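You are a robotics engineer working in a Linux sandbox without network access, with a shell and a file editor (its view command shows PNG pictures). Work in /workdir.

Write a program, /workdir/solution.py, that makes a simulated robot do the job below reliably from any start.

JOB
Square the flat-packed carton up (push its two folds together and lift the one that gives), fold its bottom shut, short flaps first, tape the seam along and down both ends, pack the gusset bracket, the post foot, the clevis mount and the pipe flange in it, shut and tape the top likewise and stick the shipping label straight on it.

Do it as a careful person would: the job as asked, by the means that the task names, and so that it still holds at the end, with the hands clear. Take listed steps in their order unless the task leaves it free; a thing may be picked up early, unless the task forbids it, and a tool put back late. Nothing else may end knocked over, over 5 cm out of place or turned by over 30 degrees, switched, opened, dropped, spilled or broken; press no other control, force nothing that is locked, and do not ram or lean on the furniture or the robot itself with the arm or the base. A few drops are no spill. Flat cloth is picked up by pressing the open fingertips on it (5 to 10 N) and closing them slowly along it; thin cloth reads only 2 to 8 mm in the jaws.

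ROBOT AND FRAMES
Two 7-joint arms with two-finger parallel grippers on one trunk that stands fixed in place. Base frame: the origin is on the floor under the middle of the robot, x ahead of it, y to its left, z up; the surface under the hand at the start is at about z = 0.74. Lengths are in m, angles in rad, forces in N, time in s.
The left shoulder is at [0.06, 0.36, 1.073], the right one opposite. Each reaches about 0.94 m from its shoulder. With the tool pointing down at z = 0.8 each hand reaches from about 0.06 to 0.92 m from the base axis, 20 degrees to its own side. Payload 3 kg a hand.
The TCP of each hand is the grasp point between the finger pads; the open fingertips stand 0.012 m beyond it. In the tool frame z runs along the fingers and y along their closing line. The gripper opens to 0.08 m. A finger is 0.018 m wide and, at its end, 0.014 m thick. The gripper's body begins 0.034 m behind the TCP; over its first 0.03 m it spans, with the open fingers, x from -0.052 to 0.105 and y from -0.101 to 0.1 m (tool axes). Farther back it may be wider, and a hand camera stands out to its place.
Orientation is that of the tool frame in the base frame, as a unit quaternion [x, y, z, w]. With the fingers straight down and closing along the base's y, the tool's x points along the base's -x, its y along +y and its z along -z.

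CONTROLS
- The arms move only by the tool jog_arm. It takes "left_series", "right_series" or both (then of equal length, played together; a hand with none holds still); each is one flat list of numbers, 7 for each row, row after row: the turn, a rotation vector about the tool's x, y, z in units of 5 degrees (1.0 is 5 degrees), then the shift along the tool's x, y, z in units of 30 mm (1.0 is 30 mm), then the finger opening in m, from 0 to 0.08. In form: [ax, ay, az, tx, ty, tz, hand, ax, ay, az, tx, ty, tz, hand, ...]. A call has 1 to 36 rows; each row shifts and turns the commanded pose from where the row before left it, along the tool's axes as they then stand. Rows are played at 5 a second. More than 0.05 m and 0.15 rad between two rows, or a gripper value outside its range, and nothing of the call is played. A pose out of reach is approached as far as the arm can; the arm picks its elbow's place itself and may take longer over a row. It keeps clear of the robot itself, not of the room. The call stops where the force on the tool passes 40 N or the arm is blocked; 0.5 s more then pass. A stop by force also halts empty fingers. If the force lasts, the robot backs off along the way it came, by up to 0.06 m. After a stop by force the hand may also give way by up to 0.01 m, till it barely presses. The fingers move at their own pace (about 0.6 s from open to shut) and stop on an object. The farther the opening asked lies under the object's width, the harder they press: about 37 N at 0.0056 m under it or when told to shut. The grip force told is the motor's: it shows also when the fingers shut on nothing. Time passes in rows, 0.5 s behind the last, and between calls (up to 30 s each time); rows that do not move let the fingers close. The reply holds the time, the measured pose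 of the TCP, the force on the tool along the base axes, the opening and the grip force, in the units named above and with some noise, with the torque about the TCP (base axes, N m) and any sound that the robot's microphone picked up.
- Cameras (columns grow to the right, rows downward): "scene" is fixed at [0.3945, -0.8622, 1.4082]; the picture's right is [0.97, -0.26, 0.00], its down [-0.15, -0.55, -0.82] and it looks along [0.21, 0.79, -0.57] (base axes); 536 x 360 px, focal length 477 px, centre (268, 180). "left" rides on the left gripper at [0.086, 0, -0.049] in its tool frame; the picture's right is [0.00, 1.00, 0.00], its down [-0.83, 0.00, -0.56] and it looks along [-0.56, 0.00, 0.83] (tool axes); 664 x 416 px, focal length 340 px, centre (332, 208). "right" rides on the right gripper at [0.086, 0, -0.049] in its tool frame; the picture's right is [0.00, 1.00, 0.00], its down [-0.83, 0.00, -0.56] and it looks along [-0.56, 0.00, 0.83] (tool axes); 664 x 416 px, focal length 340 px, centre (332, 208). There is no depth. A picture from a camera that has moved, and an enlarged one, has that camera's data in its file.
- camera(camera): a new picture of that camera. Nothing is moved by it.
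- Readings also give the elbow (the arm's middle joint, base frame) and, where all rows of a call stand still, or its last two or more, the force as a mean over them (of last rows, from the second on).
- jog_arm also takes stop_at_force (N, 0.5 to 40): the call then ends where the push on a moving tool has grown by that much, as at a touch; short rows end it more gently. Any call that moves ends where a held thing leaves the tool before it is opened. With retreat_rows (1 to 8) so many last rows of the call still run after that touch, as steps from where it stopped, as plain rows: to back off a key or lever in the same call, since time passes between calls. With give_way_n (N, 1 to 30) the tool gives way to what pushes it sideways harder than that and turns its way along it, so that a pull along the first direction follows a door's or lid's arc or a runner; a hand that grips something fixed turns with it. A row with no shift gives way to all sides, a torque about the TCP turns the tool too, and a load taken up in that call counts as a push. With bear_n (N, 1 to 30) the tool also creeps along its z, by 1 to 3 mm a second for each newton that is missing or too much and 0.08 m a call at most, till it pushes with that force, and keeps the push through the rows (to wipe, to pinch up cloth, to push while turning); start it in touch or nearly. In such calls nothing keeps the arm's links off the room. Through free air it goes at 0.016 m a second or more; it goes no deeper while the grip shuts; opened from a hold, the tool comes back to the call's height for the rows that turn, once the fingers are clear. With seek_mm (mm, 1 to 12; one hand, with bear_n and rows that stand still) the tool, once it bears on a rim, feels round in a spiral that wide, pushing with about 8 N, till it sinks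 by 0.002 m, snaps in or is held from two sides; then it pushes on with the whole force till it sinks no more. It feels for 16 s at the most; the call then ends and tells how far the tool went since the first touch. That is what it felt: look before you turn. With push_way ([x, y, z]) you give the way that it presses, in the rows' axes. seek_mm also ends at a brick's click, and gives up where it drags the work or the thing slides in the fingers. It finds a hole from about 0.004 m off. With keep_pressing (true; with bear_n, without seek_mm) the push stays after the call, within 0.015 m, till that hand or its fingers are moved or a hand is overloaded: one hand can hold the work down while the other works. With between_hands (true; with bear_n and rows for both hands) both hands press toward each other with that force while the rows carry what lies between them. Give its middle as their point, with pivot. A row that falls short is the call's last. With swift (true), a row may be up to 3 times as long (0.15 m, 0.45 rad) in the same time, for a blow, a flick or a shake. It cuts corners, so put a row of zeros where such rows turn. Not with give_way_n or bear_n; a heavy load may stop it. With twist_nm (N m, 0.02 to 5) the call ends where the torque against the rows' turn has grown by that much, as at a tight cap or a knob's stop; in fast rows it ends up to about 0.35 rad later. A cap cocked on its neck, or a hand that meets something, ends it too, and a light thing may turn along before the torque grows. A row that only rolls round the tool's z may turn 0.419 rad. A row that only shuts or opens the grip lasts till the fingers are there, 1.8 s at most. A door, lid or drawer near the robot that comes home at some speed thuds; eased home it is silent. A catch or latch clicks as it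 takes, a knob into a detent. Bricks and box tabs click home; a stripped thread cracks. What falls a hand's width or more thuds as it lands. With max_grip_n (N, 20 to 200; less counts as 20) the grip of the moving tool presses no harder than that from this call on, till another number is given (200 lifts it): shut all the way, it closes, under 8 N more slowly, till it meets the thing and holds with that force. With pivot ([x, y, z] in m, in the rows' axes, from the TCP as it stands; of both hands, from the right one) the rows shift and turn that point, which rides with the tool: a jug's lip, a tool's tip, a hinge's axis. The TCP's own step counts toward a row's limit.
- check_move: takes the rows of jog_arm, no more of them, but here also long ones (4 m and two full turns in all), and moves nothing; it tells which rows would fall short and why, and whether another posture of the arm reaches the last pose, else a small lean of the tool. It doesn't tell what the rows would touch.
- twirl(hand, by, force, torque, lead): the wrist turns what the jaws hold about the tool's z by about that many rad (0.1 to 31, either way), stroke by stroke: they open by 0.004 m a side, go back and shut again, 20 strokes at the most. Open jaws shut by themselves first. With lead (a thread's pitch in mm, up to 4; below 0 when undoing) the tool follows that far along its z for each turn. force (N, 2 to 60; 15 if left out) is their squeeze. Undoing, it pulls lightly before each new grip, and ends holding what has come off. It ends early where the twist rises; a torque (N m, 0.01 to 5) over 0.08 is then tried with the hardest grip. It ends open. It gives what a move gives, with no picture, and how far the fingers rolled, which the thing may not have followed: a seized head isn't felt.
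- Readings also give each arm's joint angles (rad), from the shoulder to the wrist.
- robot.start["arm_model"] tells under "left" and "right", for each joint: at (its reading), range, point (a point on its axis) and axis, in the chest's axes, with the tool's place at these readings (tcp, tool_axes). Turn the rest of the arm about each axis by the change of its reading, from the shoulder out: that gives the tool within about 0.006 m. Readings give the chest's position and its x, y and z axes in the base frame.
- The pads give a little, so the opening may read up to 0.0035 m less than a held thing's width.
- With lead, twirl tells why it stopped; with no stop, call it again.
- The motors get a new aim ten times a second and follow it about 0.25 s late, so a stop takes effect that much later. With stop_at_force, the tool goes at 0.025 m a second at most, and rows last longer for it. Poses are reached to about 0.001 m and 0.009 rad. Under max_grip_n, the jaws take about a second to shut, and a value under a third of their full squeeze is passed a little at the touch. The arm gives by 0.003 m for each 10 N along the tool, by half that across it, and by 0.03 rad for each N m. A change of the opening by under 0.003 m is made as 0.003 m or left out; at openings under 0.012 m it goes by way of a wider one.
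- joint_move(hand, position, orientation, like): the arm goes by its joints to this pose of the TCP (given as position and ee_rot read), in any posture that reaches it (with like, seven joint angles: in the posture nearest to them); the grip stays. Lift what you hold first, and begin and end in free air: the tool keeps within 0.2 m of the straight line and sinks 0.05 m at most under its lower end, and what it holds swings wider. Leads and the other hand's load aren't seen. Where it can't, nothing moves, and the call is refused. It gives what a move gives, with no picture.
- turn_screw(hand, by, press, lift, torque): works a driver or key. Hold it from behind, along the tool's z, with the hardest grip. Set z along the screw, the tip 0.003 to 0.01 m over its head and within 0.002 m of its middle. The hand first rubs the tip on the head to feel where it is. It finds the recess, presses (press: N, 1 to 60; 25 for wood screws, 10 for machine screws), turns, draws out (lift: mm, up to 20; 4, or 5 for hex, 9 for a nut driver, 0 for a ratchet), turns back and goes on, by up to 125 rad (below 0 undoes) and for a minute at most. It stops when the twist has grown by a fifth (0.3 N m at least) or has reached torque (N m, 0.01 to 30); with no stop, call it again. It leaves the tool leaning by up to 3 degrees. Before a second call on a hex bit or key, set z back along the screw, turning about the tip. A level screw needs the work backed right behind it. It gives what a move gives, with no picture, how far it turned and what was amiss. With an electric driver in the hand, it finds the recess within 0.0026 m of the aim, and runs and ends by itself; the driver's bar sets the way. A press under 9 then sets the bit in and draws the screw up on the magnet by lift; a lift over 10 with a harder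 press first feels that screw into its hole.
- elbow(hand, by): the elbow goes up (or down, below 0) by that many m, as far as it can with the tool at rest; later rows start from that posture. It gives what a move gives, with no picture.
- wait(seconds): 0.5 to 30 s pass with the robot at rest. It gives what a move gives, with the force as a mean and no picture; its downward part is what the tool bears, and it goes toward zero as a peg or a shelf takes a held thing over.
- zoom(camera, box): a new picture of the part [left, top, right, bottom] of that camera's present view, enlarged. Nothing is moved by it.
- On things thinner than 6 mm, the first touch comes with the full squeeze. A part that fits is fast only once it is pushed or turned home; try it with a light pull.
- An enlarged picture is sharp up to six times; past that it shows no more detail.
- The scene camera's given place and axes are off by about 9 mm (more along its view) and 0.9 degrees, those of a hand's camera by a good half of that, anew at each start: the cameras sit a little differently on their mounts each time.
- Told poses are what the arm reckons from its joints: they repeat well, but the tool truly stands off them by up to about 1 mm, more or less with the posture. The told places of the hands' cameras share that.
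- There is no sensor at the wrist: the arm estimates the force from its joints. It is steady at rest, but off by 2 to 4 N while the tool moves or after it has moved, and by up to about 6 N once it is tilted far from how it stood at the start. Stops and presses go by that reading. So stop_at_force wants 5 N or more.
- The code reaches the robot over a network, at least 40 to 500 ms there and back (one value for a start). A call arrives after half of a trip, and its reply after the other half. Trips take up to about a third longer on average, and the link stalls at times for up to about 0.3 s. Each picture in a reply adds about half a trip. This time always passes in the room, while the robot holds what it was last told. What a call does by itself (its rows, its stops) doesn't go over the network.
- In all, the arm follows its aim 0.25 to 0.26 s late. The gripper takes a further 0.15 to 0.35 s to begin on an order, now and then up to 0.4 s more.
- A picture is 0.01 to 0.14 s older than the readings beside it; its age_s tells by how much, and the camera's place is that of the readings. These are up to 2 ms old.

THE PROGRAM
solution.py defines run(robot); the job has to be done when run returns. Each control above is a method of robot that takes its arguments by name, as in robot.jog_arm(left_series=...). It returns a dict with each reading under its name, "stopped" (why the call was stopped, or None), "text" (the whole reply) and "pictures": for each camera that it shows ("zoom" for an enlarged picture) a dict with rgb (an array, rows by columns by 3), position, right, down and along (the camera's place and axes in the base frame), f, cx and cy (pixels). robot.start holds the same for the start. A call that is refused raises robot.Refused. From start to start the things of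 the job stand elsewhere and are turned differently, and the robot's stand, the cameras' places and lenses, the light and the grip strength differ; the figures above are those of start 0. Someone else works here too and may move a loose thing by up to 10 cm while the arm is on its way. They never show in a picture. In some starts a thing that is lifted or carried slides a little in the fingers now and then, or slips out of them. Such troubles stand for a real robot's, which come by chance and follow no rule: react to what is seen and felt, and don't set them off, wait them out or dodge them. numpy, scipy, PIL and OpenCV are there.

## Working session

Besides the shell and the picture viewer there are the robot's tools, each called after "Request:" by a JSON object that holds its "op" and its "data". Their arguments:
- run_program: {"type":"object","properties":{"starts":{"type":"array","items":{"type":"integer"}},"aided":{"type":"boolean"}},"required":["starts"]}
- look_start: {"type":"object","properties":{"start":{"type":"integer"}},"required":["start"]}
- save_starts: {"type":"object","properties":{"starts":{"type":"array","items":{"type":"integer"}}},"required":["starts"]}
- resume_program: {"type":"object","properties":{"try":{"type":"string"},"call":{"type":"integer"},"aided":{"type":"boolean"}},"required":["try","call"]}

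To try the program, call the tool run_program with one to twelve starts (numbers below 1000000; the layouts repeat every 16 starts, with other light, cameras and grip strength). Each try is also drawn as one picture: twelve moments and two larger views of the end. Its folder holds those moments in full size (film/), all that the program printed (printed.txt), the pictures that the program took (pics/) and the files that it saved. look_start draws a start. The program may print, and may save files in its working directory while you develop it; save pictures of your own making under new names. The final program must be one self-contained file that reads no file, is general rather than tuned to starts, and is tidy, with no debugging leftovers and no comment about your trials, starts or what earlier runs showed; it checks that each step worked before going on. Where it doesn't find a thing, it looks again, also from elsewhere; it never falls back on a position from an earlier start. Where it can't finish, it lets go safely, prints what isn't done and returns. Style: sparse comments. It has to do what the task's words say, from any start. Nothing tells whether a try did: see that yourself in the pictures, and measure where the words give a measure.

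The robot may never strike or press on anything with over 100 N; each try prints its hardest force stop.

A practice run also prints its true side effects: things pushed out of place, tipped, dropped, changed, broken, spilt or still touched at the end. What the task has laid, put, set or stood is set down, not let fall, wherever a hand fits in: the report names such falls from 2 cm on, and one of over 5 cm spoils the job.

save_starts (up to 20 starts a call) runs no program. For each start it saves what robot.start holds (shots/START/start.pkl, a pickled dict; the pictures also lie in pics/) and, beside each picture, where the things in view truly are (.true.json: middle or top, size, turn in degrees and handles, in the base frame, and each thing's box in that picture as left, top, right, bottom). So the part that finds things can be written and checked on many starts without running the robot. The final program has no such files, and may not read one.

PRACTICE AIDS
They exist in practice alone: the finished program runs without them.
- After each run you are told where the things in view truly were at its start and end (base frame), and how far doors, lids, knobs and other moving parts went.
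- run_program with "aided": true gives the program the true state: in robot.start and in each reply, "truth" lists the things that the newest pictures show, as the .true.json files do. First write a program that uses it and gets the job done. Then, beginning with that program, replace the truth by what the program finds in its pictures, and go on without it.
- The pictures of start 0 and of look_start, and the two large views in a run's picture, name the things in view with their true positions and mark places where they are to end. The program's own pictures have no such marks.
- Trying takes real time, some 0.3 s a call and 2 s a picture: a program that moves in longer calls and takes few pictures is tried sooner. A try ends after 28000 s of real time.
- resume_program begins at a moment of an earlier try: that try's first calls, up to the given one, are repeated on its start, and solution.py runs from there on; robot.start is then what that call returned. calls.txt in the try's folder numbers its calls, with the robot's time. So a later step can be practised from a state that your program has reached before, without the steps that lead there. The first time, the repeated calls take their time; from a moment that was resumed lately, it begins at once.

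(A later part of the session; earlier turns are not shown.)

```bash
cd /workdir && cat src/30_robot.py && cat dev.py build.py ed.py
```

```text
# ---------------------------------------------------------------- arms and hands

SAFE = 1.07
CAMERA_PLACE = vec(.086, 0, -.049)
CAMERA_AXES = np.column_stack([Y, unit((-.8275, 0, -.5614)), unit((-.5614, 0, .8275))])


class Arm:
    def __init__(self, model, chest, swing):
        self.home, self.limits, self.swing = vec(*model['at']), np.array(model['range']), swing
        self.points, self.axes = np.add(model['point'], chest), np.array([unit(axis) for axis in model['axis']])
        self.tcp, self.tool = np.add(model['tcp'], chest), Rotation.from_matrix(np.transpose(model['tool_axes'])).as_matrix()

    def forward(self, angles):
        turn, shift, points, axes = np.eye(3), np.zeros(3), [], []
        steps = Rotation.from_rotvec(self.axes * (angles - self.home)[:, None]).as_matrix()
        for point, axis, step in zip(self.points, self.axes, steps):
            points.append(turn @ point + shift)
            axes.append(turn @ axis)
            turn, shift = turn @ step, shift + turn @ (point - step @ point)
        return turn @ self.tcp + shift, turn @ self.tool, np.array(points), np.array(axes)

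    def approach(self, point, tool, angles, swing):
        """Joint angles for the pose, with the elbow leaning right by swing, and the miss that is left."""
        for _ in range(60):
            tcp, now, points, axes = self.forward(angles)
            line = unit(points[5] - points[0])
            side = unit(np.cross(line, Z))
            normal = side * cos(swing) - np.cross(side, line) * sin(swing)
            elbow = np.r_[np.cross(axes[:3], points[3] - points[:3]) @ normal, 0, 0, 0, 0]
            slopes = np.vstack([np.cross(axes, tcp - points).T, .3 * axes.T, .3 * elbow])
            miss = np.r_[point - tcp, .3 * Rotation.from_matrix(tool @ now.T).as_rotvec(),
                         .3 * (points[0] - points[3]) @ normal]
            if abs(miss).max() < 3e-4:
                break
            step = np.linalg.solve(slopes.T @ slopes + 3e-4 * np.eye(7), slopes.T @ miss)
            angles = np.clip(angles + step * min(1, .25 / (abs(step).max() + 1e-9)), *self.limits.T)
        return angles, np.linalg.norm(miss[:6])

    def posture(self, point, tool, swing=None):
        swing = self.swing if swing is None else swing
        tries = [self.approach(point, tool, vec(0, .5, 0, 2, 0, 1.2, wrist), swing) for wrist in (0, -2.4, 1.4)]
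        return min(tries, key=lambda t: max(t[1], .002) + 1e-4 * (abs(t[0][6] + .785) + abs(t[0][4])))

    def reaches(self, point, tool):
        angles, miss = self.posture(point, tool)
        return miss < .001 and angles[3] > .6 and abs(angles[:, None] - self.limits).min() > .1


def between(first, second, share):
    """The pose a share of the way from the first to the second, with the second's opening."""
    turn = Rotation.from_matrix(first[1].T @ second[1]).as_rotvec()
    return first[0] + (second[0] - first[0]) * share, first[1] @ Rotation.from_rotvec(turn * share).as_matrix(), second[2]


def by_tip(point, axes, tip, opening=None):
    return point - axes @ tip, axes, opening


def shifted(pose, shift, opening=None):
    return pose[0] + shift, pose[1], opening


class Hands:
    """Moves the hands through poses (point, axes, opening); what is None or left out stays as it is."""

    def __init__(self, robot):
        self.robot, self.reply = robot, robot.start
        self.arms = {hand: Arm(robot.start['arm_model'][hand], robot.start['chest position'], swing)
                     for hand, swing in zip(HANDS, (0, 25))}
        self.cameras = {hand: Camera() for hand in HANDS}
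        self.aim = {hand: (*self.pose(hand), .08) for hand in HANDS}
        self.divide, self.safe = -.15, SAFE
        self.heard = []

    def pose(self, hand):
        return vec(*self.reply[hand + '_position']), Rotation.from_quat(self.reply[hand + '_ee_rot']).as_matrix()

    def force(self, hand):
        return vec(*self.reply[hand + '_force'])

    def opening(self, hand):
        return self.reply[hand + '_opening']

    def holds(self, hand, width):
        return max(width - .005, width * .4) < self.opening(hand) < width + .004

    def go(self, step=.045, turn=8, tip=np.zeros(3), feel=None, bear=None, **ways):
        """The tool point `tip` goes by rows of at most step and turn. Gives True where it ended at a felt touch."""
        ways = {hand: way if isinstance(way, list) else [way] for hand, way in ways.items()}
        last = {hand: by_tip(*self.aim[hand][:2], -tip, self.aim[hand][2]) for hand in ways}
        rows = {hand: [] for hand in ways}
        for k in range(max(map(len, ways.values()))):
            goal, count = {}, 1
            for hand, way in ways.items():
                given = (*way[min(k, len(way) - 1)], None, None)
                goal[hand] = tuple(old if new is None else new for old, new in zip(last[hand], given))
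                distance = np.linalg.norm(goal[hand][0] - last[hand][0])
                angle = Rotation.from_matrix(last[hand][1].T @ goal[hand][1]).magnitude()
                needed = max(distance / step, np.degrees(angle) / turn, (distance + angle * np.linalg.norm(tip)) / .048)
                count = max(count, int(np.ceil(needed - 1e-6)))
            for hand in ways:
                steps = [between(last[hand], goal[hand], (n + 1) / count) for n in range(count)]
                rows[hand] += [by_tip(point, axes, tip, opening) for point, axes, opening in steps]
            last = goal
        options = {name: value for name, value in (('stop_at_force', feel), ('bear_n', bear)) if value}
        return self.play(rows, options)

    def play(self, rows, options):
        hitches = 0
        while any(rows.values()):
            part = {hand: way[:36] for hand, way in rows.items()}
            self.reply = self.robot.jog_arm(**{hand + '_series': self.series(hand, way) for hand, way in part.items()}, **options)
            text, played = self.reply['text'], len(next(iter(part.values())))
            self.heard += re.findall(r'rip|snap|thud', ''.join(re.findall(r'heard:.*', text)))
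            hitch = re.search(r'(?:stopped in row|out of reach.*?row) (\d+).*', text)
            played = min(played, int(hitch[1])) if hitch else played
            for hand, way in part.items():
                unsure = hitch or self.reply['stopped'] or 'bear_n' in options
                self.aim[hand] = (*self.pose(hand), way[played - 1][2]) if unsure else way[-1]
            if 'as much as was asked' in text:
                return True
            if hitch or self.reply['stopped']:
                hitches += 1
                behind = max(np.linalg.norm(self.aim[hand][0] - way[played - 1][0]) for hand, way in part.items())
                if not hitch or not re.search('blocked|out of reach', hitch[0]) or hitches > 4 or behind > .03:
                    raise Trouble(hitch[0] if hitch else self.reply['stopped'])
                for hand, way in rows.items():
                    way[played:played] = [between(self.aim[hand], way[played - 1], .5), way[played - 1]][:2 * (played < len(way))]
            rows = {hand: way[played:] for hand, way in rows.items()}
        return False

    def series(self, hand, way):
        numbers = []
        for (point, axes, _), (goal, turned, opening) in zip([self.aim[hand]] + way, way):
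            turn = np.degrees(Rotation.from_matrix(axes.T @ turned).as_rotvec())
            numbers += [*turn / 5, *axes.T @ (goal - point) / .03, opening]
        return [float(number) for number in numbers]

    def grip(self, **openings):
        self.go(**{hand: [(None, None, opening)] * 3 for hand, opening in openings.items()})

    def swing(self, hand, point, axes, elbow=None):
        """A move by the joints, through free air."""
        angles, _ = self.arms[hand].posture(point, axes, elbow)
        try:
            self.reply = self.robot.joint_move(hand=hand, position=point.tolist(), like=angles.tolist(),
                                               orientation=Rotation.from_matrix(axes).as_quat().tolist())
        except self.robot.Refused as refusal:
            raise Trouble(f'the {hand} arm cannot get there ({refusal})')
        self.aim[hand] = (*(self.pose(hand) if self.reply['stopped'] else (point, axes)), self.aim[hand][2])
        if self.reply['stopped']:
            raise Trouble(self.reply['stopped'])

    def beside(self, hand, point, room=.22):
        side = SIDE[hand]
        return vec(point[0], self.divide + side * max(side * (point[1] - self.divide), room), max(point[2], self.safe))

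    def withdraw(self, *hands, room=.22):
        """Straight up, then out to each hand's own side."""
        points = {hand: self.aim[hand][0] for hand in hands or HANDS}
        ways = {hand: [(at_height(point, max(point[2], self.safe - .02)),), (self.beside(hand, point, room),)]
                for hand, point in points.items() if np.linalg.norm(self.beside(hand, point, room) - point) > .005}
        if ways:
            self.go(**ways)

    def above(self, **poses):
        self.withdraw(*poses)
        for hand in set(HANDS) - set(poses):
            self.withdraw(hand, room=.38)
        for hand, pose in poses.items():
            self.swing(hand, self.beside(hand, pose[0]), pose[1])
        self.go(**{hand: (at_height(pose[0], max(pose[0][2], self.safe - .02)), *pose[1:]) for hand, pose in poses.items()})

    def picture(self, hand):
        return Picture(self.robot.camera(camera=hand)['pictures'][hand], self.cameras[hand])

    def view(self, hand, eye, target, yaw):
        """A picture of the target from the eye, or from as near to it as the arm gets with ease."""
        shoulder = at_height(self.arms[hand].points[0], eye[2])
        for _ in range(12):
            axes = frame(target - eye, rot(Z, yaw) @ Y)
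            axes = np.column_stack([axes[:, 1], -axes[:, 0], axes[:, 2]]) @ CAMERA_AXES.T
            point = eye - axes @ CAMERA_PLACE
            if self.arms[hand].reaches(point, axes):
                break
            eye = eye + .025 * unit(shoulder - eye)
        self.swing(hand, point, axes)
        self.go(**{hand: [(None, None, .08)] * 2})
        return self.picture(hand)


# ================= development harness (not part of the final program)
import pickle,zlib,base64,traceback,time as _time
np.set_printoptions(suppress=True,linewidth=200)
class Proxy:
    def __init__(s,r): s.r=r; s.start=r.start; s.Refused=r.Refused; s.n=0; s.t=r.start['time']; s.truth={}; s.f=open('log.txt','w'); s.states={}; s.shots=[]; s.pic=0
    def log(s,*a): print('%d t%.0f'%(s.n,s.t),*a,file=s.f,flush=True)
    def __getattr__(s,k):
        def call(**kw):
            s.n+=1; r=getattr(s.r,k)(**kw); s.t=r.get('time',s.t)
            if r.get('truth') and k in('camera','zoom'):
                for t in r['truth']: s.truth[t['name'].replace('flat-packed carton','C').strip()]=dict(t,n=s.n)
            if k in('camera','zoom'):
                p=r['pictures'][kw['camera'] if k=='camera' else 'zoom']; f=sys._getframe(); w=[]
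                while f: w+=[f.f_code.co_name] if f.f_code.co_name in vars(Job) else []; f=f.f_back
                s.shots.append(dict(n=s.n,cam=kw['camera'],where=w,pic={a:(np.array(v) if a!='rgb' else cv2.imencode('.png',v)[1]) for a,v in p.items()},truth=r.get('truth'),aim=dict(s.job.hands.aim),box=s.job.box and (s.job.box.turns,*s.job.box.values())))
            for l in r['text'].split('\n'):
                if not l.startswith(('left_','right_','time','chest')) and 'joints allow' not in l and 'stops so far' not in l and k not in('camera','zoom') and l.strip(): s.log('  >',l[:150].replace('the commanded pose','').replace('the force on the tool ',''))
            if k=='jog_arm':
                F=[np.linalg.norm(r[h+'_force']) for h in HANDS]
                if max(F)>FORCE_LOG: s.log('  F',sys._getframe(3).f_code.co_name,sys._getframe(3).f_lineno,*[np.round(r[h+'_force']).astype(int) for h in HANDS])
            return r
        return call
import sys
FORCE_LOG=14
def carton_truth(t):
    if 'C' not in t: return ''
    s='C%s y%.0f t%s '%(np.round(t['C']['centre'],3),t['C']['yaw'],t['C']['tilt'])
    for n in sorted(t):
        if 'now' in t[n] and t[n]['n']>=t['C']['n']-3 and abs(t[n]['now'])>1.5: s+=''.join(w[0] if w!='bottom' else 'B' for w in n.split()[1:3])+':%.0f '%t[n]['now']
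    return s
def rel(P,h,name):
    t=P.truth.get(name); p,R=P.job.hands.pose(h)
    return t and ((R.T@(vec(*t['centre'])-p)*1000).round(),t['yaw'],t.get('tilt'),P.n-t['n'])
def watch(name):
    f=getattr(Job,name)
    def g(job,*a,**k):
        P=job.hands.robot
        if not name.startswith(('look','follow')):
            P.log(name,*[x for x in a if isinstance(x,(str,int,tuple))][:2]); h=job.hands; r=h.robot; h.robot=None; reply=h.reply; h.reply={k:v for k,v in reply.items() if k not in('pictures','arm_model','truth')}
            P.states[P.n]=name,zlib.compress(pickle.dumps(plain(job))); h.robot=r; h.reply=reply
        try: return f(job,*a,**k)
        except Trouble as t: P.log('!!',name,t); raise
        finally:
            if name in('look_at_box','follow_box') and job.box: P.log(name,job.box.turns,job.box.values()[:2].round(4),job.box.values()[2:].round().astype(int),LAST,'|',carton_truth(P.truth))
            if name=='look_at_lying': P.log(name,job.lying.round(3),LAST,'|',carton_truth(P.truth))
            if name in('survey','look_for_parts'): P.log(name,job.edge,{n[:4]:(p[:2].round(3).tolist(),n in P.truth and ((p[:2]-P.truth[n]['centre'][:2])*1000).round().tolist()) for n,p in job.parts.items()})
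            if name=='take_part': P.log(' took',a[0],'opening',job.hands.opening('left'),LAST,rel(P,'left',a[0]))
    g.__name__=name; setattr(Job,name,g)
def plain(o):
    if type(o).__name__ in('Job','Hands','Arm','Camera','Box'): return ('OBJ',type(o).__name__,plain(vars(o)))
    return {k:plain(v) for k,v in o.items()} if isinstance(o,dict) else o
def alive(o):
    if isinstance(o,tuple) and len(o)==3 and isinstance(o[0],str) and o[0]=='OBJ':
        x=object.__new__(globals()[o[1]]); x.__dict__=alive(o[2]); return x
    return {k:alive(v) for k,v in o.items()} if isinstance(o,dict) else o
LAST=[0]; _fit=fit
def fit(*a,**k):
    r=_fit(*a,**k); LAST[0]=round(float(r[1]),2); return r
for _n in 'survey look_for_parts look_at_box look_at_lying follow_box take_part park slide_flat unfold stand_up shear spread fold_short_flaps shut_and_tape take_gun run_tape put_gun_back quarter_turn pack_part take_label lay_label'.split()+WATCH:
    if hasattr(Job,_n): watch(_n)
def run(robot):
    P=Proxy(robot)
    if RESUME:
        n,blob=min(RESUME,key=lambda r:abs(r[0]-robot.start['time']))[1:]; job=alive(pickle.loads(zlib.decompress(base64.b64decode(blob)))); job.hands.robot=P; P.n=n
    else: job=Job(P)
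    P.job=job
    try:
        try: main(job,P); P.log('DONE')
        except (Trouble,robot.Refused) as t: print('Stopped',t); P.log('STOPPED',t)
        job.hands.withdraw()
    except Exception: print(traceback.format_exc()[-700:]); P.log(traceback.format_exc()[-900:])
    finally: pickle.dump(P.states,open('states.pkl','wb')); pickle.dump(dict(shots=P.shots,cameras=plain(job.hands.cameras)),open('shots.pkl','wb'))
#!/usr/bin/env python3
"""build.py final | build.py [-r try:call,...] [-w names] ['code using job,P']"""
import sys,glob,pickle,base64,re
src=''.join(open(f).read() for f in sorted(glob.glob('/workdir/src/*.py'))); a=sys.argv[1:]
if a!=['final']:
    R=[]; W=[]
    while a and a[0] in('-r','-w'):
        if a[0]=='-w': W=a[1].split(',')
        else:
            for x in a[1].split(','):
                t,n=x.split(':'); d=glob.glob('/workdir/runs/%s*'%t)[0]; name,b=pickle.load(open(d+'/states.pkl','rb'))[int(n)]
                tm=float(re.search(r'^%s t(\d+) '%n,open(d+'/log.txt').read(),re.M)[1]); R.append((tm,int(n),base64.b64encode(b).decode())); print(d,name,tm)
        a=a[2:]
    code=a[0] if a else 'for name,step in job.steps(): step()'
    src+='\nRESUME=%r\nWATCH=%r\n'%(R,W)+open('/workdir/dev.py').read()+'def main(job,P):\n'+''.join('    '+l+'\n' for l in code.split('\n'))
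compile(src,'solution.py','exec'); open('/workdir/solution.py','w').write(src); print(len(src))
"""ed(file, old, new, ...) : checked replacements in src"""
import glob
def ed(f,*pairs):
    f=glob.glob('/workdir/src/%s*'%f)[0] if f.isdigit() else '/workdir/'+f; s=open(f).read()
    for a,b in zip(pairs[::2],pairs[1::2]):
        if s.count(a)!=1: print('!! count',s.count(a),a[:70]); continue
        s=s.replace(a,b)
    open(f,'w').write(s)
def sub(f,start,end,new):
    f=glob.glob('/workdir/src/%s*'%f)[0]; s=open(f).read(); a=s.index(start); b=s.index(end,a+1) if end else len(s); open(f,'w').write(s[:a]+new+s[b:])
```

```bash
cd /workdir && sed -n 1,330p src/40_job.py
```

```text
# ---------------------------------------------------------------- the job

WORK_YAW = -30
SWEEP = np.hypot(LONG + SHORT, 2 * (HALF_WALL + FLAP)) / 2
LEFT_VIEWS = [('left', vec(.42, .14, 1.22), vec(.62, .12, TABLE), 0), ('left', vec(.58, .3, 1.15), vec(.58, .08, TABLE), -90),
              ('left', vec(.4, .3, 1.1), vec(.55, .2, TABLE), -20), ('left', vec(.62, .1, 1.12), vec(.6, .1, TABLE), -60)]
RIGHT_VIEWS = [('right', vec(.42, -.48, 1.22), vec(.62, -.45, TABLE), 0), ('right', vec(.55, -.58, 1.15), vec(.72, -.55, TABLE), 0),
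               ('right', vec(.6, -.65, 1.15), vec(.6, -.4, TABLE), 90)]


def along_fold(lying):
    return vec(cos(lying[2]), sin(lying[2]), 0)


def flat_middle(lying):
    return at_height(lying, TABLE) + along_fold(lying) * (LONG + SHORT) / 2


def apart(first, second):
    return np.hypot(*np.subtract(first[:2], second[:2]))


def slant(yaw):
    """Fingers pointing 45 degrees down along yaw, one over the other, the camera on the right."""
    return rot(Z, yaw) @ frame((1, 0, -1), -Z)


class Job:
    def __init__(self, robot):
        self.hands = Hands(robot)
        self.edge = self.crates = self.gun = self.label = self.lying = self.box = None
        self.work = self.opening_place = None
        self.parts, self.packed = {}, []

    def attempt(self, action, *arguments, times=3):
        """Repeats an action that raises Trouble, with the hands taken clear in between."""
        for left in reversed(range(times)):
            try:
                return action(*arguments)
            except Trouble as trouble:
                if not left:
                    raise
                print('Trying again:', trouble)
                self.hands.withdraw()

    # ------------------------------------------------------------ looking

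    def seek(self, what, find, views, pictures=()):
        """What find makes of the pictures, with further views added until it finds something."""
        pictures, views = list(pictures), list(views)
        while True:
            found = find(pictures) if pictures else None
            if found is not None:
                return found
            if not views:
                raise Trouble(f'the {what} is not to be seen')
            self.hands.withdraw(views[0][0])
            pictures.append(self.hands.view(*views.pop(0)))

    def survey(self):
        """Finds everything, and learns the cameras' mounts from the flat carton's outline."""
        hands = self.hands
        hands.go(**{hand: (at_height(hands.aim[hand][0], SAFE),) for hand in HANDS})
        seen = {hand: [hands.view(*views[0])] for hand, views in zip(HANDS, (LEFT_VIEWS, RIGHT_VIEWS))}
        lying = self.seek('carton', lambda pictures: find_flat_carton(pictures, 0), LEFT_VIEWS[1:] + RIGHT_VIEWS[1:],
                          seen['left'] + seen['right'])
        middle = flat_middle(lying)
        for hand, side in SIDE.items():
            seen[hand].append(hands.view(hand, middle + (-.17, .03 * side, .38), middle + .02 * X, 0))
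            seen[hand].append(hands.view(hand, middle + (-.06, .2 * side, .42), middle, -90 * side))
            if hand == 'left':
                left = [seen[hand][0], hands.view(*LEFT_VIEWS[1])]
        pictures = seen['left'] + seen['right']
        self.lying, found = fit(lying_carton, lying, (.02, .02, 5), pictures, Picture.card, (14, 10, 6, 4, 3, 3),
                                list(hands.cameras.values()))
        if found < .7:
            raise Trouble('the flat carton is not clearly seen')
        self.edge = find_edge(pictures)
        self.crates = find_crates(pictures + left) & (MAP[..., 0] > self.edge)
        self.gun = self.seek('tape gun', find_gun, RIGHT_VIEWS[1:], seen['right'][:2])
        self.label = self.seek('label', find_label, LEFT_VIEWS[2:], left)
        self.look_for_parts(LEFT_VIEWS[2:], left)
        self.plan_places()

    def plan_places(self):
        ahead = max(self.edge + .085, .48 + .27 * self.edge)
        self.work = vec(ahead, max(-.18, self.gun[1] + .3, ahead - .785), 0)
        self.opening_place = vec(max(self.edge - .025, .39), max(-.165, self.gun[1] + .425),
                                 np.interp(self.edge, (.45, .55), (-40, -50)))
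        self.hands.divide = self.work[1]

    def look_for_parts(self, views, pictures=()):
        names = [name for name in PARTS if name not in self.packed]

        def on_table(x, y):
            return (self.edge < x < self.edge + .4 and -.3 < y < .5 and apart((x - .02, y), self.label) > .085
                    and (self.box is None or apart((x, y), self.box.centre) > .1))

        def find(pictures):
            found = find_parts(pictures, names, on_table)
            self.parts = found
            return found if len(found) == len(names) and len(pictures) > 1 else None

        self.seek('whole set of parts', find, views, pictures)

    def side_view(self, hand, target):
        eye, yaw = ((-.1, .3, 1.17), -70) if hand == 'left' else ((.07, -.4, 1.17), 100)
        self.hands.withdraw(hand)
        return self.hands.view(hand, at_height(target, 0) + eye, target, yaw)

    def side_views(self, target):
        self.hands.withdraw()
        self.side_view('right', target)
        return [self.side_view('left', target), self.hands.picture('right')]

    def look_at_lying(self, expected):
        pictures = self.side_views(flat_middle(expected))
        guess = rough_fit(lying_carton, expected, (.08, .08, 25, 35), pictures, Picture.card)
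        self.lying, found = fit(lying_carton, guess, (.02, .02, 5, 10), pictures, Picture.card)
        if found < .6:
            raise Trouble('the lying carton is not clearly seen')

    def look_at_box(self, *expected):
        """Measures the carton, starting from each of the expected states."""
        pictures = self.side_views(at_height(expected[0].centre, expected[0].middle))
        results = []
        for box in expected:
            def shape(*values):
                return Box(box.turns, *values).solids()
            guess = rough_fit(shape, box.values(), (.06, .06, 20, 30 * (box.turns == 0), 70, 70, 70, 70), pictures, Picture.card)
            values, found = fit(shape, guess, (.02, .02, 5, 10, 10, 10, 10, 10), pictures, Picture.card)
            results.append((Box(box.turns, *values), found))
            if found > .85:
                break
        box = best_of(results, .6)
        if box is None:
            raise Trouble('the carton is not clearly seen')
        self.box = box
        self.hands.safe = 1 if box.turns == 2 else SAFE
        return pictures

    def follow_box(self, picture):
        """Corrects the carton's place from one picture."""
        box = self.box

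        def moved(*place):
            return Box(box.turns, *place, *box.values()[3:])
        place, found = fit(lambda *place: moved(*place).solids(), box.values()[:3], (.01, .01, 3), [picture], Picture.card)
        if found > .45:
            self.box = moved(*place)

    def heights(self, without=None, box=None):
        solids = [solid for name, place in self.parts.items() if name != without
                  for solid in placed(PARTS[name].solids, *place)]
        return relief(self.crates, solids + placed(FEEDER, *self.label) + (box.solids() if box else []))

    # ------------------------------------------------------------ handling the parts

    def choose_grip(self, name, place, heights, packing, tight=True):
        """A (turn, tilt, rise, play) for which the hand is clear; with packing, one that suits the part's slot."""
        kind = PARTS[name]
        period = (kind.period if packing else min(kind.period, 180)) or 30
        yaws = [wrap(place[2] + kind.across + turn + 90) - 90 for turn in range(0, 360, period)]
        yaws.sort(key=lambda yaw: abs(yaw + 100))
        tilts = (kind.tilt, kind.tilt + 8) if packing else (0, 15, 25)
        fits = ((.02, .003), (.009, 0), (.008, -.005))[:3 if tight else 1]
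        for (play, margin), rise, yaw, tilt in itertools.product(fits, (0, .003, .006), yaws, tilts):
            grip = yaw - place[2], tilt, rise, play
            pose = kind.grip_pose(place, *grip)
            if headroom(heights, pose, margin) > .001 and self.hands.arms['left'].reaches(*pose[:2]):
                return grip
        return None

    def take_part(self, name, grip):
        hands, kind = self.hands, PARTS[name]
        pose = kind.grip_pose(self.parts[name], *grip)
        hands.withdraw('left')
        hands.swing('left', at_height(pose[0], 1), pose[1])
        for height in (.11, .03):
            hands.go(left=shifted(pose, height * Z, pose[2]))
            hands.grip(left=pose[2])
            place, found = refit(kind.solids, self.parts[name], [hands.picture('left')], Picture.metal,
                                 (16, 10, 6, 4, 3), kind.period > 0)
            if found < .35 or apart(place, self.parts[name]) > .015:
                raise Trouble(f'the {name} is not where it was')
            self.parts[name] = place
            pose = kind.grip_pose(place, *grip)
        hands.go(left=pose, step=.01, feel=10)
        hands.grip(left=0)
        if not hands.holds('left', kind.width) or hands.pose('left')[0][2] > pose[0][2] + .005:
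            hands.grip(left=pose[2])
            raise Trouble(f'the {name} is not gripped')

    def carry(self, name, yaws, tilt, goal, height, lean=np.eye(3)):
        """Lifts the held part and takes it over the goal, turning between the two yaws."""
        hands = self.hands
        start = at_height(hands.aim['left'][0], height)
        hands.go(left=(start,), step=.025)
        way = [(start + (at_height(goal, height) - start) * share, down(np.interp(share, (0, 1), yaws)) @ rot(Y, tilt))
               for share in (.25, .5, .75, 1)]
        hands.go(left=way[:2] + [(point, lean @ axes) for point, axes in way[2:]], step=.03)
        if not hands.holds('left', PARTS[name].width):
            raise Trouble(f'the {name} has left the fingers')

    def handle(self, action, name):
        """Runs action(name); after a failure the part is put down, if still held, and looked for afresh."""
        hands = self.hands

        def once():
            if name not in self.parts:
                self.look_for_parts(LEFT_VIEWS)
            try:
                action(name)
            except Trouble:
                if hands.aim['left'][2] == 0 and hands.holds('left', PARTS[name].width):
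                    self.set_down(name, self.parts[name])
                hands.grip(left=PARTS[name].width + .02)
                self.parts.pop(name, None)
                raise
        self.attempt(once, times=5)

    def set_down(self, name, place):
        hands, kind = self.hands, PARTS[name]
        point, start = placed([kind.grip], *place)[0], hands.aim['left'][0]
        if apart(point, start) > .02:
            hands.go(left=[(at_height(start, .95),), (at_height(point, .95),)], step=.03)
        hands.go(left=(at_height(hands.aim['left'][0], point[2] + .02),), step=.02)
        hands.go(left=(hands.aim['left'][0] - .022 * Z,), step=.004, feel=6)
        hands.grip(left=kind.width + .02)
        hands.go(left=(hands.aim['left'][0] + .1 * Z,))

    def open_box(self):
        return self.box if self.box else Box(2, *self.work[:2], WORK_YAW, 90, -69, -69, -69, -69)

    def in_the_way(self, name, place, heights, tight=True):
        if self.box is None:
            middles = flat_middle(self.opening_place), (flat_middle(self.opening_place) + flat_middle(self.lying)) / 2
            if apart(place, middles[0]) < SWEEP + .05 or apart(place, middles[1]) < SWEEP + .01 or apart(place, self.work) < .24:
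                return True
        return self.choose_grip(name, place, heights, True, tight) is None

    def park(self, name):
        """Sets a part down on the nearest free spot from which it can be packed."""
        kind, place = PARTS[name], self.parts[name]
        now, later = self.heights(name, self.box), self.heights(name, self.open_box())
        grip = self.choose_grip(name, place, now, False)
        if grip is None:
            raise Trouble(f'there is no room to grip the {name}')
        free = cv2.distanceTransform((later <= TABLE).astype('u1'), cv2.DIST_L2, 3) * CELL > kind.radius + .004
        spots = block(np.arange(self.edge + .045, self.edge + .3, .01), np.arange(0, .4, .015), [0])
        spots = sorted(spots[free[cell(spots)]], key=lambda spot: apart(spot, place))
        yaw = place[2] + grip[0]
        for spot, turned in itertools.product(spots, sorted(range(-180, 1, 45), key=lambda other: abs(other - yaw))):
            goal = vec(*spot[:2], turned - grip[0] if kind.period else 0)
            pose = kind.grip_pose(goal, turned - goal[2], *grip[1:3], .02)
            if (headroom(now, pose) > .002 and not self.in_the_way(name, goal, later, False)
                    and self.hands.arms['left'].reaches(*pose[:2])):
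                break
        else:
            raise Trouble(f'there is no free spot for the {name}')
        self.take_part(name, grip)
        way = np.linspace(at_height(place, 0), spot, 20)[:, None] + cylinder(0, 0, .05, [0])
        self.carry(name, (yaw, turned), grip[1], pose[0], pose[0][2] + now[cell(way)].max() - TABLE + .02)
        self.set_down(name, goal)
        self.parts[name] = goal

    def make_room(self):
        def clear(name):
            if self.in_the_way(name, self.parts[name], self.heights(name, self.open_box())):
                self.park(name)
        for name in sorted(PARTS, key=lambda name: -self.parts[name][1]):
            self.handle(clear, name)

    # ------------------------------------------------------------ squaring up

    def slide_flat(self):
        """Draws the flat carton under the fingertips to where both its folds are free."""
        hands, goal = self.hands, self.opening_place
        start, end = at_height(flat_middle(self.lying), TABLE + .027), at_height(flat_middle(goal), TABLE + .027)
        yaw = self.lying[2] + 90
        hands.withdraw()
        hands.above(right=(start, down(yaw), .08))
        hands.go(right=(start + .02 * Z,))
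        hands.go(right=(start,), step=.008)
        hands.go(right=[(start,)] * 4, bear=10)
        start = hands.aim['right'][0]
        end[2] = start[2]
        hands.go(right=[(start + (end - start) * .7,), (end, down(goal[2] + 90))], step=.012, turn=4, bear=10)
        hands.go(right=(hands.aim['right'][0] + .03 * Z,), step=.01)
        self.look_at_lying(vec(*goal, 2))

    def unfold(self):
        """Pushes the folds together and lifts the right one, past square, as the card springs back."""
        hands, turn = self.hands, rot(Z, self.lying[2] + 90)
        fold = at_height(self.lying, TABLE)

        def poses(corner, squeeze=.012, lift=0.):
            tilt = np.clip(corner - 42, 11, 33)
            left = vec(0, -squeeze / 2, max(.004, .0015 + .018 * sin(tilt)) + lift)
            right = vec(0, .001 + squeeze / 2 - LONG - SHORT * cos(corner), .0093 + SHORT * sin(corner) + lift)
            return (by_tip(fold + turn @ left, turn @ rot(X, -tilt) @ down(-90), vec(-.009, 0, .012), .05),
                    by_tip(fold + turn @ right, turn @ rot(X, 18) @ down(-90), vec(.009, 0, .012), .05))

        def go(step, *way):
            hands.go(step=step, **dict(zip(HANDS, map(list, zip(*way)))))

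        hands.above(**dict(zip(HANDS, poses(0, -.016))))
        go(.045, poses(0, -.016, .03))
        go(.008, poses(0, -.016))
        go(.005, poses(0))
        go(.012, *[poses(corner, lift=np.clip(corner - 32, 0, 8) * .0004) for corner in [*range(4, 85, 4), *range(78, 31, -6)]])
        hands.go(step=.02, **{hand: (hands.aim[hand][0] + turn @ vec(0, .02 * side, .01),) for hand, side in SIDE.items()})
        self.look_at_lying(vec(*self.lying[:3], 36))

    def open_up(self):
        for _ in range(3):
            if apart(self.lying, self.opening_place) < .02 and abs(self.lying[2] - self.opening_place[2]) < 6:
                break
            self.slide_flat()
        try:
            self.unfold()
        except Trouble:
            self.look_at_lying(vec(*self.lying[:3], 20))
            raise
        if self.lying[3] < 25:
            raise Trouble('the carton has not opened')

    def stand_up(self):
```

```bash
cd /workdir && sed -n 331,800p src/40_job.py
```

```text
        """Takes the carton by the upper of its bottom flaps and stands it bottom up on the work place."""
        hands, (_, _, yaw, corner) = self.hands, self.lying
        along, depth = along_fold(self.lying), rot(Z, yaw) @ Y
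        point = (at_height(self.lying, TABLE + 1.5 * BOARD + SHORT * sin(corner) + .012)
                 + along * (SHORT * cos(corner) + LONG / 2 - .04) - depth * (HALF_WALL + .055))
        axes = rot(Z, yaw) @ rot(X, 62) @ down()
        hands.above(right=(point - .05 * depth, axes, .07))
        hands.go(right=(point - .055 * depth + .005 * Z,))
        hands.go(right=[(point - .005 * Z,), (point, axes, .035)], step=.02)
        hands.grip(right=0)
        try:
            if not hands.holds('right', BOARD):
                raise Trouble('the flap is not gripped')
            goal = self.work + rot(Z, WORK_YAW) @ vec(SHORT * cos(corner) / 2 - .04, SHORT * sin(corner) / 2, TABLE + .232)
            hands.go(right=[(point + .08 * Z,), (point + .17 * Z, rot(Z, yaw) @ rot(X, 35) @ down()),
                            (goal + .04 * Z, down(WORK_YAW))], step=.025, turn=6)
            hands.go(right=(goal - .015 * Z,), step=.006, feel=6)
        finally:
            hands.grip(right=.05)
            hands.go(right=(hands.aim['right'][0] - .07 * hands.aim['right'][1][:, 2],))
        self.look_at_box(Box(0, *self.work[:2], WORK_YAW, corner))

    def shear(self):
        """Holds the two short flaps and bends the corners past square and back."""
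        hands, box = self.hands, self.box

        def pose(hand, share, corner, lean=10, out=.056, opening=0.):
            side, yaw = -SIDE[hand], box.yaw + (WORK_YAW - box.yaw) * share
            turn = rot(Z, yaw + corner - 90)
            point = (box.centre + (self.work - box.centre) * share + rot(Z, yaw) @ vec(side * LONG / 2, 0, box.rim - BOARD)
                     + turn @ vec(side * (BOARD / 2 + out * sin(lean)), 0, out * cos(lean)))
            return point, turn @ rot(Y, side * lean) @ down(90 * side), opening

        def go(step, *way):
            hands.go(step=step, turn=6, **{hand: [pose(hand, *point) for point in way] for hand in HANDS})

        hands.above(**{hand: pose(hand, 0, box.corner, 0, .15, .05) for hand in reversed(HANDS)})
        go(.025, (0, box.corner, 0, .056, .05))
        try:
            go(.02, (0, box.corner, 0, .056, .02), *[(0, box.corner, 0)] * 2, (0, box.corner))
            if not all(hands.holds(hand, BOARD) for hand in HANDS):
                raise Trouble('the short flaps are not gripped')
            go(.02, *[(share, box.corner + (133 - box.corner) * share) for share in np.linspace(0, 1, 13)])
            go(.02, *[(1, corner) for corner in np.linspace(133, 92, 7)])
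        finally:
            hands.grip(left=.04, right=.04)
        go(.02, (1, 92, 10, .13, .04))

    def square_up(self):
        self.attempt(self.open_up)
        self.attempt(self.stand_up)

        def square():
            try:
                self.shear()
            finally:
                self.look_at_box(Box(0, *self.work[:2], WORK_YAW), self.box)
            if abs(self.box.corner - 90) > 7:
                raise Trouble(f'the corners stand at {self.box.corner:.0f} degrees')
        self.attempt(square)

    # ------------------------------------------------------------ the flaps

    def spread(self, sides, far):
        """Bends two opposite flaps outward so far that they stay out of the hands' way."""
        hands, box = self.hands, self.box

        def poses(angle, out, gap=0., lean=15):
            return {hand: box.on_flap(side, max(0, box.flaps[side]) if angle is None else angle, out, gap,
                                      lean * (.6 if side == FAR else 1) if side != BACK else min(lean, 13), face=-1) for hand, side in zip(HANDS, sides)}

        def go(step, *way):
            hands.go(step=step, **{hand: [point[hand] for point in way] for hand in HANDS})

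        hands.above(**poses(None, .15, .01, 18))
        go(.03, poses(None, .11, .006, 18), poses(None, .058, .006, 18))
        go(.012, *[poses(-angle, .055, lean=15 + max(0, angle - 90) / 4) for angle in np.linspace(0, far, 14)])
        go(.02, *[poses(-angle, .055) for angle in (100, 80, 50, 30)], poses(-10, .15, lean=20))

    def fold_short_flaps(self):
        hands, box = self.hands, self.box
        ways = {}
        for hand, side, lean in (('left', NEAR, 24), ('right', FAR, 14)):
            def pose(angle, out, more=0.):
                return box.on_flap(side, angle, under_flap(angle, lean, out) + more, lean=lean)
            first = min(box.flaps[side], 20) - np.interp(box.flaps[side], (-69, 0), (7, 14))
            ways[hand] = ([pose(first, .065, .025), pose(first, .065, .003)],
                          [pose(angle, .06 - max(angle, 0) * .00012) for angle in np.linspace(first, 120, 18)],
                          [pose(angle, .047) for angle in (90, 65, 40)] + [pose(10, .15)])
        hands.above(**{hand: way[0][0] for hand, way in ways.items()})
        for k, step in enumerate((.03, .012, .02)):
            hands.go(step=step, **{hand: way[k] for hand, way in ways.items()})

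    def fold_long_flaps(self):
        """The left hand holds the short flaps under the front one, then folds the back one and stays on the seam."""
        hands, box = self.hands, self.box

        def front(angle, out=.06, more=0.):
            return box.on_flap(FRONT, angle, under_flap(angle, 32, out) + more, lean=32, along=-.06, opening=.04)

        def back(angle, out=.06, more=0., gap=0.):
            lean = np.interp(angle, (0, 80), (22, 0))
            axes = rot(Z, box.yaw) @ rot(X, -lean) @ rot(Y, -20) @ down()
            point, upright, _ = box.on_flap(BACK, angle, under_flap(angle, lean, out) + more, gap, along=-.075)
            return by_tip(point + upright @ PAD, axes, PAD + .032 * Y, .05)

        def behind(pose, side):
            first = min(box.flaps[side], 10) - 7
            return [pose(first + 16, more=.05), pose(first, more=.02), pose(first, more=.003)]

        def arc(pose, side, end):
            return [pose(angle, .066 - max(0, angle + 20) * .00022) for angle in np.linspace(min(box.flaps[side], 10) - 5, end, 15)]

        def over(along, across, above):
            return by_tip(box.at(along, across, above), down(box.yaw - 90), PAD, .08)

        hands.above(right=front(-25, .2), left=over(0, .048, .15))
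        hands.go(step=.03, left=over(0, .048, .07), right=behind(front, FRONT))
        hands.go(step=.008, left=over(0, .048, .0055))
        hands.go(step=.012, right=arc(front, FRONT, 60))
        hands.go(step=.02, left=[over(0, .055, .09), over(-.02, .14, .13)], right=[front(60, .049), front(75, .045)])
        hands.go(step=.004, right=front(85, .043))
        hands.go(step=.03, left=[back(-30, .17)] + behind(back, BACK))
        hands.go(step=.012, left=arc(back, BACK, 75))
        hands.go(step=.004, left=[back(85, .045), back(90, .045, gap=-.004)])
        hands.go(step=.02, right=[front(60), front(0, .15)])

    def spread_until(self, sides, far):
        def once():
            try:
                self.spread(sides, far)
            finally:
                self.look_at_box(self.box.having(-far / 2, *sides))
            if max(self.box.flaps[side] for side in sides) > 20 - far / 2:
                raise Trouble('the flaps have not stayed spread')
        self.attempt(once)

    def shut_short_flaps(self):
        try:
            self.fold_short_flaps()
        finally:
            self.look_at_box(self.box.having(60, NEAR, FAR))
        if min(self.box.flaps[NEAR], self.box.flaps[FAR]) < 25:
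            raise Trouble('the short flaps have not stayed folded')

    # ------------------------------------------------------------ taping

    def take_gun(self):
        """Gives the pose at which the gun was gripped and its nose in the tool frame."""
        hands = self.hands
        near = ('right', at_height(self.gun, 1.1) - .14 * X, at_height(self.gun, TABLE), 0)
        self.gun = self.seek('tape gun', find_gun, [near] + RIGHT_VIEWS)
        heights = relief(self.crates, [])

        def grip():
            pose = placed([GUN_GRIP], *self.gun)[0], down(self.gun[2]), .05
            return shifted(pose, np.clip(.002 - headroom(heights, pose), 0, .012) * Z, .05)

        hands.swing('right', at_height(grip()[0], 1.02), grip()[1])
        hands.go(right=shifted(grip(), .1 * Z, .08))
        hands.grip(right=.08)
        place, found = refit(GUN_RED, self.gun, [hands.picture('right')], Picture.scarlet)
        if found < .35 or apart(place, self.gun) > .012:
            raise Trouble('the tape gun is not where it was')
        self.gun = place
        pose = grip()
        hands.go(right=shifted(pose, .04 * Z, .05))
        hands.go(right=pose, step=.01, feel=10)
        hands.grip(right=0)
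        if not hands.holds('right', .022):
            hands.grip(right=.05)
            raise Trouble('the tape gun is not gripped')
        point, axes, _ = hands.aim['right']
        return (point, axes), axes.T @ (placed([GUN_NOSE], *self.gun)[0] - point)

    def run_tape(self, nose):
        """Up the far wall, along the seam and down the near wall; drawing the gun away parts the tape."""
        hands, box = self.hands, self.box

        def roll(step, *way):
            hands.go(right=[(box.at(along, 0, above), rot(Z, box.yaw) @ rot(Y, -lean) @ frame(Y, X)) for along, above, lean in way],
                     tip=nose, step=step, turn=4 if step < .04 else 6)

        def on_back_flap(gap):
            return box.on_flap(BACK, 90, .024, gap, lean=40, opening=.08)

        roll(.045, (.15, .07, -20))
        roll(.02, (.135, -.047, -25))
        roll(.003, (.108, -.047, -25))
        roll(.004, (.108, 0, -25))
        roll(.002, (.106, .006, -15), (.1, .008, 0))
        roll(.004, (.04, .008, 5))
        hands.go(left=[(box.at(-.08, 0, .04),), (box.at(-.09, .1, .06),), (box.at(-.05, .12, .06), on_back_flap(0)[1]),
                       on_back_flap(.02)], step=.03)
        hands.go(left=on_back_flap(-.002), step=.004)
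        roll(.006, (-.1, .008, 15))
        roll(.003, (-.112, .011, 25), (-.124, .009, 40), (-.128, 0, 55), (-.126, -.012, 60), (-.119, -.014, 62), (-.113, -.016, 64))
        roll(.004, (-.113, -.053, 64))
        roll(.003, (-.115, -.053, 56), (-.116, -.053, 48), (-.118, -.053, 40))
        roll(.008, (-.15, -.048, 40))
        hands.go(left=on_back_flap(.1), step=.02)
        roll(.03, (-.19, .06, 30))

    def put_gun_back(self, rest, nose):
        hands, (point, axes) = self.hands, rest
        hands.withdraw('left')
        hands.go(right=[(self.box.at(along, across, .1), rot(Z, self.box.yaw) @ frame(Y, X)) for along, across in ((-.08, 0), (.08, -.15))],
                 tip=nose)
        hands.go(right=(point + .3 * Z, axes), turn=6)
        hands.go(right=(point + .03 * Z,), step=.03)
        hands.go(right=(point - .005 * Z,), step=.005, feel=6)
        hands.grip(right=.05)
        hands.go(right=(point + .15 * Z,))

    def shut_and_tape(self):
        hands = self.hands
        self.fold_long_flaps()
        self.box = self.box.having(90, *SIDES)
        self.follow_box(self.side_view('right', self.box.at(0, 0, -.05)))
        for left in reversed(range(3)):
            try:
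                rest, nose = self.take_gun()
                break
            except Trouble:
                if not left:
                    raise
        try:
            hands.go(right=(rest[0] + .3 * Z,), step=.03)
            self.run_tape(nose)
        finally:
            self.put_gun_back(rest, nose)
        self.look_at_box(self.box)

    def shut_bottom(self):
        self.spread_until((BACK, FRONT), 110)
        self.attempt(self.shut_short_flaps)
        self.shut_and_tape()

    def shut_top(self):
        self.attempt(self.shut_short_flaps)
        self.shut_and_tape()

    # ------------------------------------------------------------ turning over and packing

    def quarter_turn(self):
        """The right hand turns the carton a quarter, far end down, about a fingertip of the left one."""
        hands, box = self.hands, self.box
        start, goal, roll = at_height(box.centre, box.middle), at_height(self.work, TABLE + LONG / 2 + BOARD), 55
        if box.turns:
            start += rot(Z, box.yaw) @ vec(-.037, 0, .01)
            goal, roll = self.work + rot(Z, WORK_YAW) @ vec(.01, 0, TABLE + .089), 80

        def poses(point, share, gap):
            turn = rot(Z, box.yaw + (WORK_YAW - box.yaw) * share)
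            across = turn @ Y * (SHORT / 2 + BOARD + gap)
            level = rot(Y, 70) @ down()
            return {'right': by_tip(point - across, turn @ rot(Y, 90 * share - roll) @ rot(Z, -90) @ level, vec(.009, 0, .012), .06),
                    'left': by_tip(point + across, turn @ rot(Z, 102) @ level, vec(.009, -.012, .012), 0)}

        def go(step, *way):
            hands.go(step=step, turn=6, **{hand: [point[hand] for point in way] for hand in HANDS})

        hands.above(**poses(start, 0, .03))
        go(.03, poses(start, 0, .02))
        go(.006, poses(start, 0, .004))
        go(.003, poses(start, 0, -.003))
        go(.015, *[poses(at_height(start + (goal - start) * share, TABLE + .18), share, -.003) for share in np.linspace(0, 1, 16)],
           poses(goal + .01 * Z, 1, -.003))
        go(.004, poses(goal - .001 * Z, 1, -.003))
        go(.005, poses(goal, 1, .004), poses(goal, 1, .025))

    def turn_upright(self):
        for _ in range(5):
            turns = self.box.turns
            try:
                self.quarter_turn()
            except Trouble as trouble:
                print('Looking again:', trouble)
            states = [Box(n, *self.work[:2], WORK_YAW, 90, *(STRAIGHT if n else SHUT)) for n in range(3)]
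            self.look_at_box(*sorted(states, key=lambda box: abs(box.turns - turns - .9)))
            if self.box.turns == 2:
                return
        raise Trouble('the carton has not come upright')

    def pack_part(self, name):
        hands, kind = self.hands, PARTS[name]
        grip = self.choose_grip(name, self.parts[name], self.heights(name, self.box), True)
        if grip is None:
            self.park(name)
            grip = self.choose_grip(name, self.parts[name], self.heights(name, self.box), True)
        self.take_part(name, grip)
        self.follow_box(hands.picture('right'))
        box = self.box
        self.carry(name, (self.parts[name][2] + grip[0], box.yaw - 90), grip[1], box.at(*kind.slot), box.rim + .095,
                   rot(rot(Z, box.yaw) @ Y, -12 * np.sign(kind.slot[0])))
        hands.go(left=(box.at(*kind.slot, .01),), step=.025)
        hands.go(left=(box.at(*kind.slot, -.053),), step=.005, feel=6)
        if hands.pose('left')[0][2] > box.rim - .03:
            raise Trouble(f'the {name} does not go down into the carton')
        hands.grip(left=kind.width + .01)
        self.packed.append(name)
        del self.parts[name]
        hands.go(left=(hands.aim['left'][0] + .12 * Z,), step=.02)

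    def pack(self):
        self.turn_upright()
        self.spread_until((BACK, FRONT), 135)
        self.spread_until((NEAR, FAR), 135)
        for name in PARTS:
            self.handle(self.pack_part, name)
        self.look_at_box(self.box)

    # ------------------------------------------------------------ the label

    def take_label(self):
        hands = self.hands
        near = ('left', at_height(self.label, 1.04) - .15 * X, at_height(self.label, CRATE_TOP), 0)
        self.label = self.seek('label', find_label, [near] + LEFT_VIEWS)
        axes, ahead = slant(self.label[2]), rot(Z, self.label[2]) @ X
        pose = by_tip(at_height(self.label, CRATE_TOP + .0005) - .041 * ahead, axes, FINGERTIP, .04)
        hands.swing('left', pose[0] - .08 * ahead + .2 * Z, axes, elbow=30)
        hands.go(left=shifted(pose, -.06 * ahead, .04), step=.03)
        hands.go(left=pose, step=.01)
        hands.go(left=[shifted(pose, .002 * ahead + .004 * Z, .02), shifted(pose, .005 * ahead + .012 * Z, .006),
                       shifted(pose, .006 * ahead + .015 * Z, 0)], step=.004)
        hands.grip(left=0)
        hands.go(left=shifted(pose, .04 * Z), step=.006)
        hands.go(left=shifted(pose, .15 * Z), step=.008)

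    def lay_label(self):
        """Its free end touches first and is pressed on by the right hand before the left lets go."""
        hands, box = self.hands, self.box
        across, ahead = .035, rot(Z, box.yaw) @ X

        def held(angle, length=.096):
            return by_tip(box.at(.057 - length * cos(angle), across, .002 + length * sin(angle)), slant(box.yaw), FINGERTIP)

        def finger(along, above):
            return by_tip(box.at(along, across, .0135 + above), rot(Z, box.yaw) @ rot(Y, 20) @ down(180), PAD, .035)

        hands.go(left=shifted(held(55), .04 * Z), step=.03)
        hands.picture('right')
        hands.go(left=[held(angle) for angle in range(55, 29, -5)] + [held(angle, .095) for angle in (25, 20, 15, 12)], step=.005)
        hands.swing('right', box.at(.15, -.1, .22), finger(0, 0)[1])
        hands.go(right=[finger(.07, .08), finger(.045, .01)], step=.02)
        hands.go(right=[finger(.045, -.004), finger(.045, .006), finger(.015, .006), finger(.015, -.004)], step=.003)
        hands.grip(left=.012)
        point = hands.aim['left'][0]
        hands.go(left=[(point - .02 * ahead,), (point - .05 * ahead + .01 * Z,)], step=.004)
        hands.go(left=(point + rot(Z, box.yaw) @ vec(-.11, .1, .11),), step=.03)
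        for along in (-.015, -.045):
            hands.go(right=[finger(along + .03, .01), finger(along, .01), finger(along, -.004)], step=.004)
        hands.go(right=finger(-.04, .1), step=.02)

    def stick_label(self):
        self.take_label()
        self.lay_label()
        self.look_at_box(self.box)

    def steps(self):
        return [('finding the things', self.survey), ('making room', self.make_room), ('squaring the carton up', self.square_up),
                ('shutting and taping the bottom', self.shut_bottom), ('packing the parts', self.pack),
                ('shutting and taping the top', self.shut_top), ('sticking the label on', self.stick_label)]


def run(robot):
    job = Job(robot)
    steps = job.steps()
    try:
        while steps:
            steps[0][1]()
            steps.pop(0)
    except (Trouble, robot.Refused) as trouble:
        print(f'Stopped: {trouble}. Not done: {"; ".join(name for name, _ in steps)}.')
    job.hands.withdraw()
```

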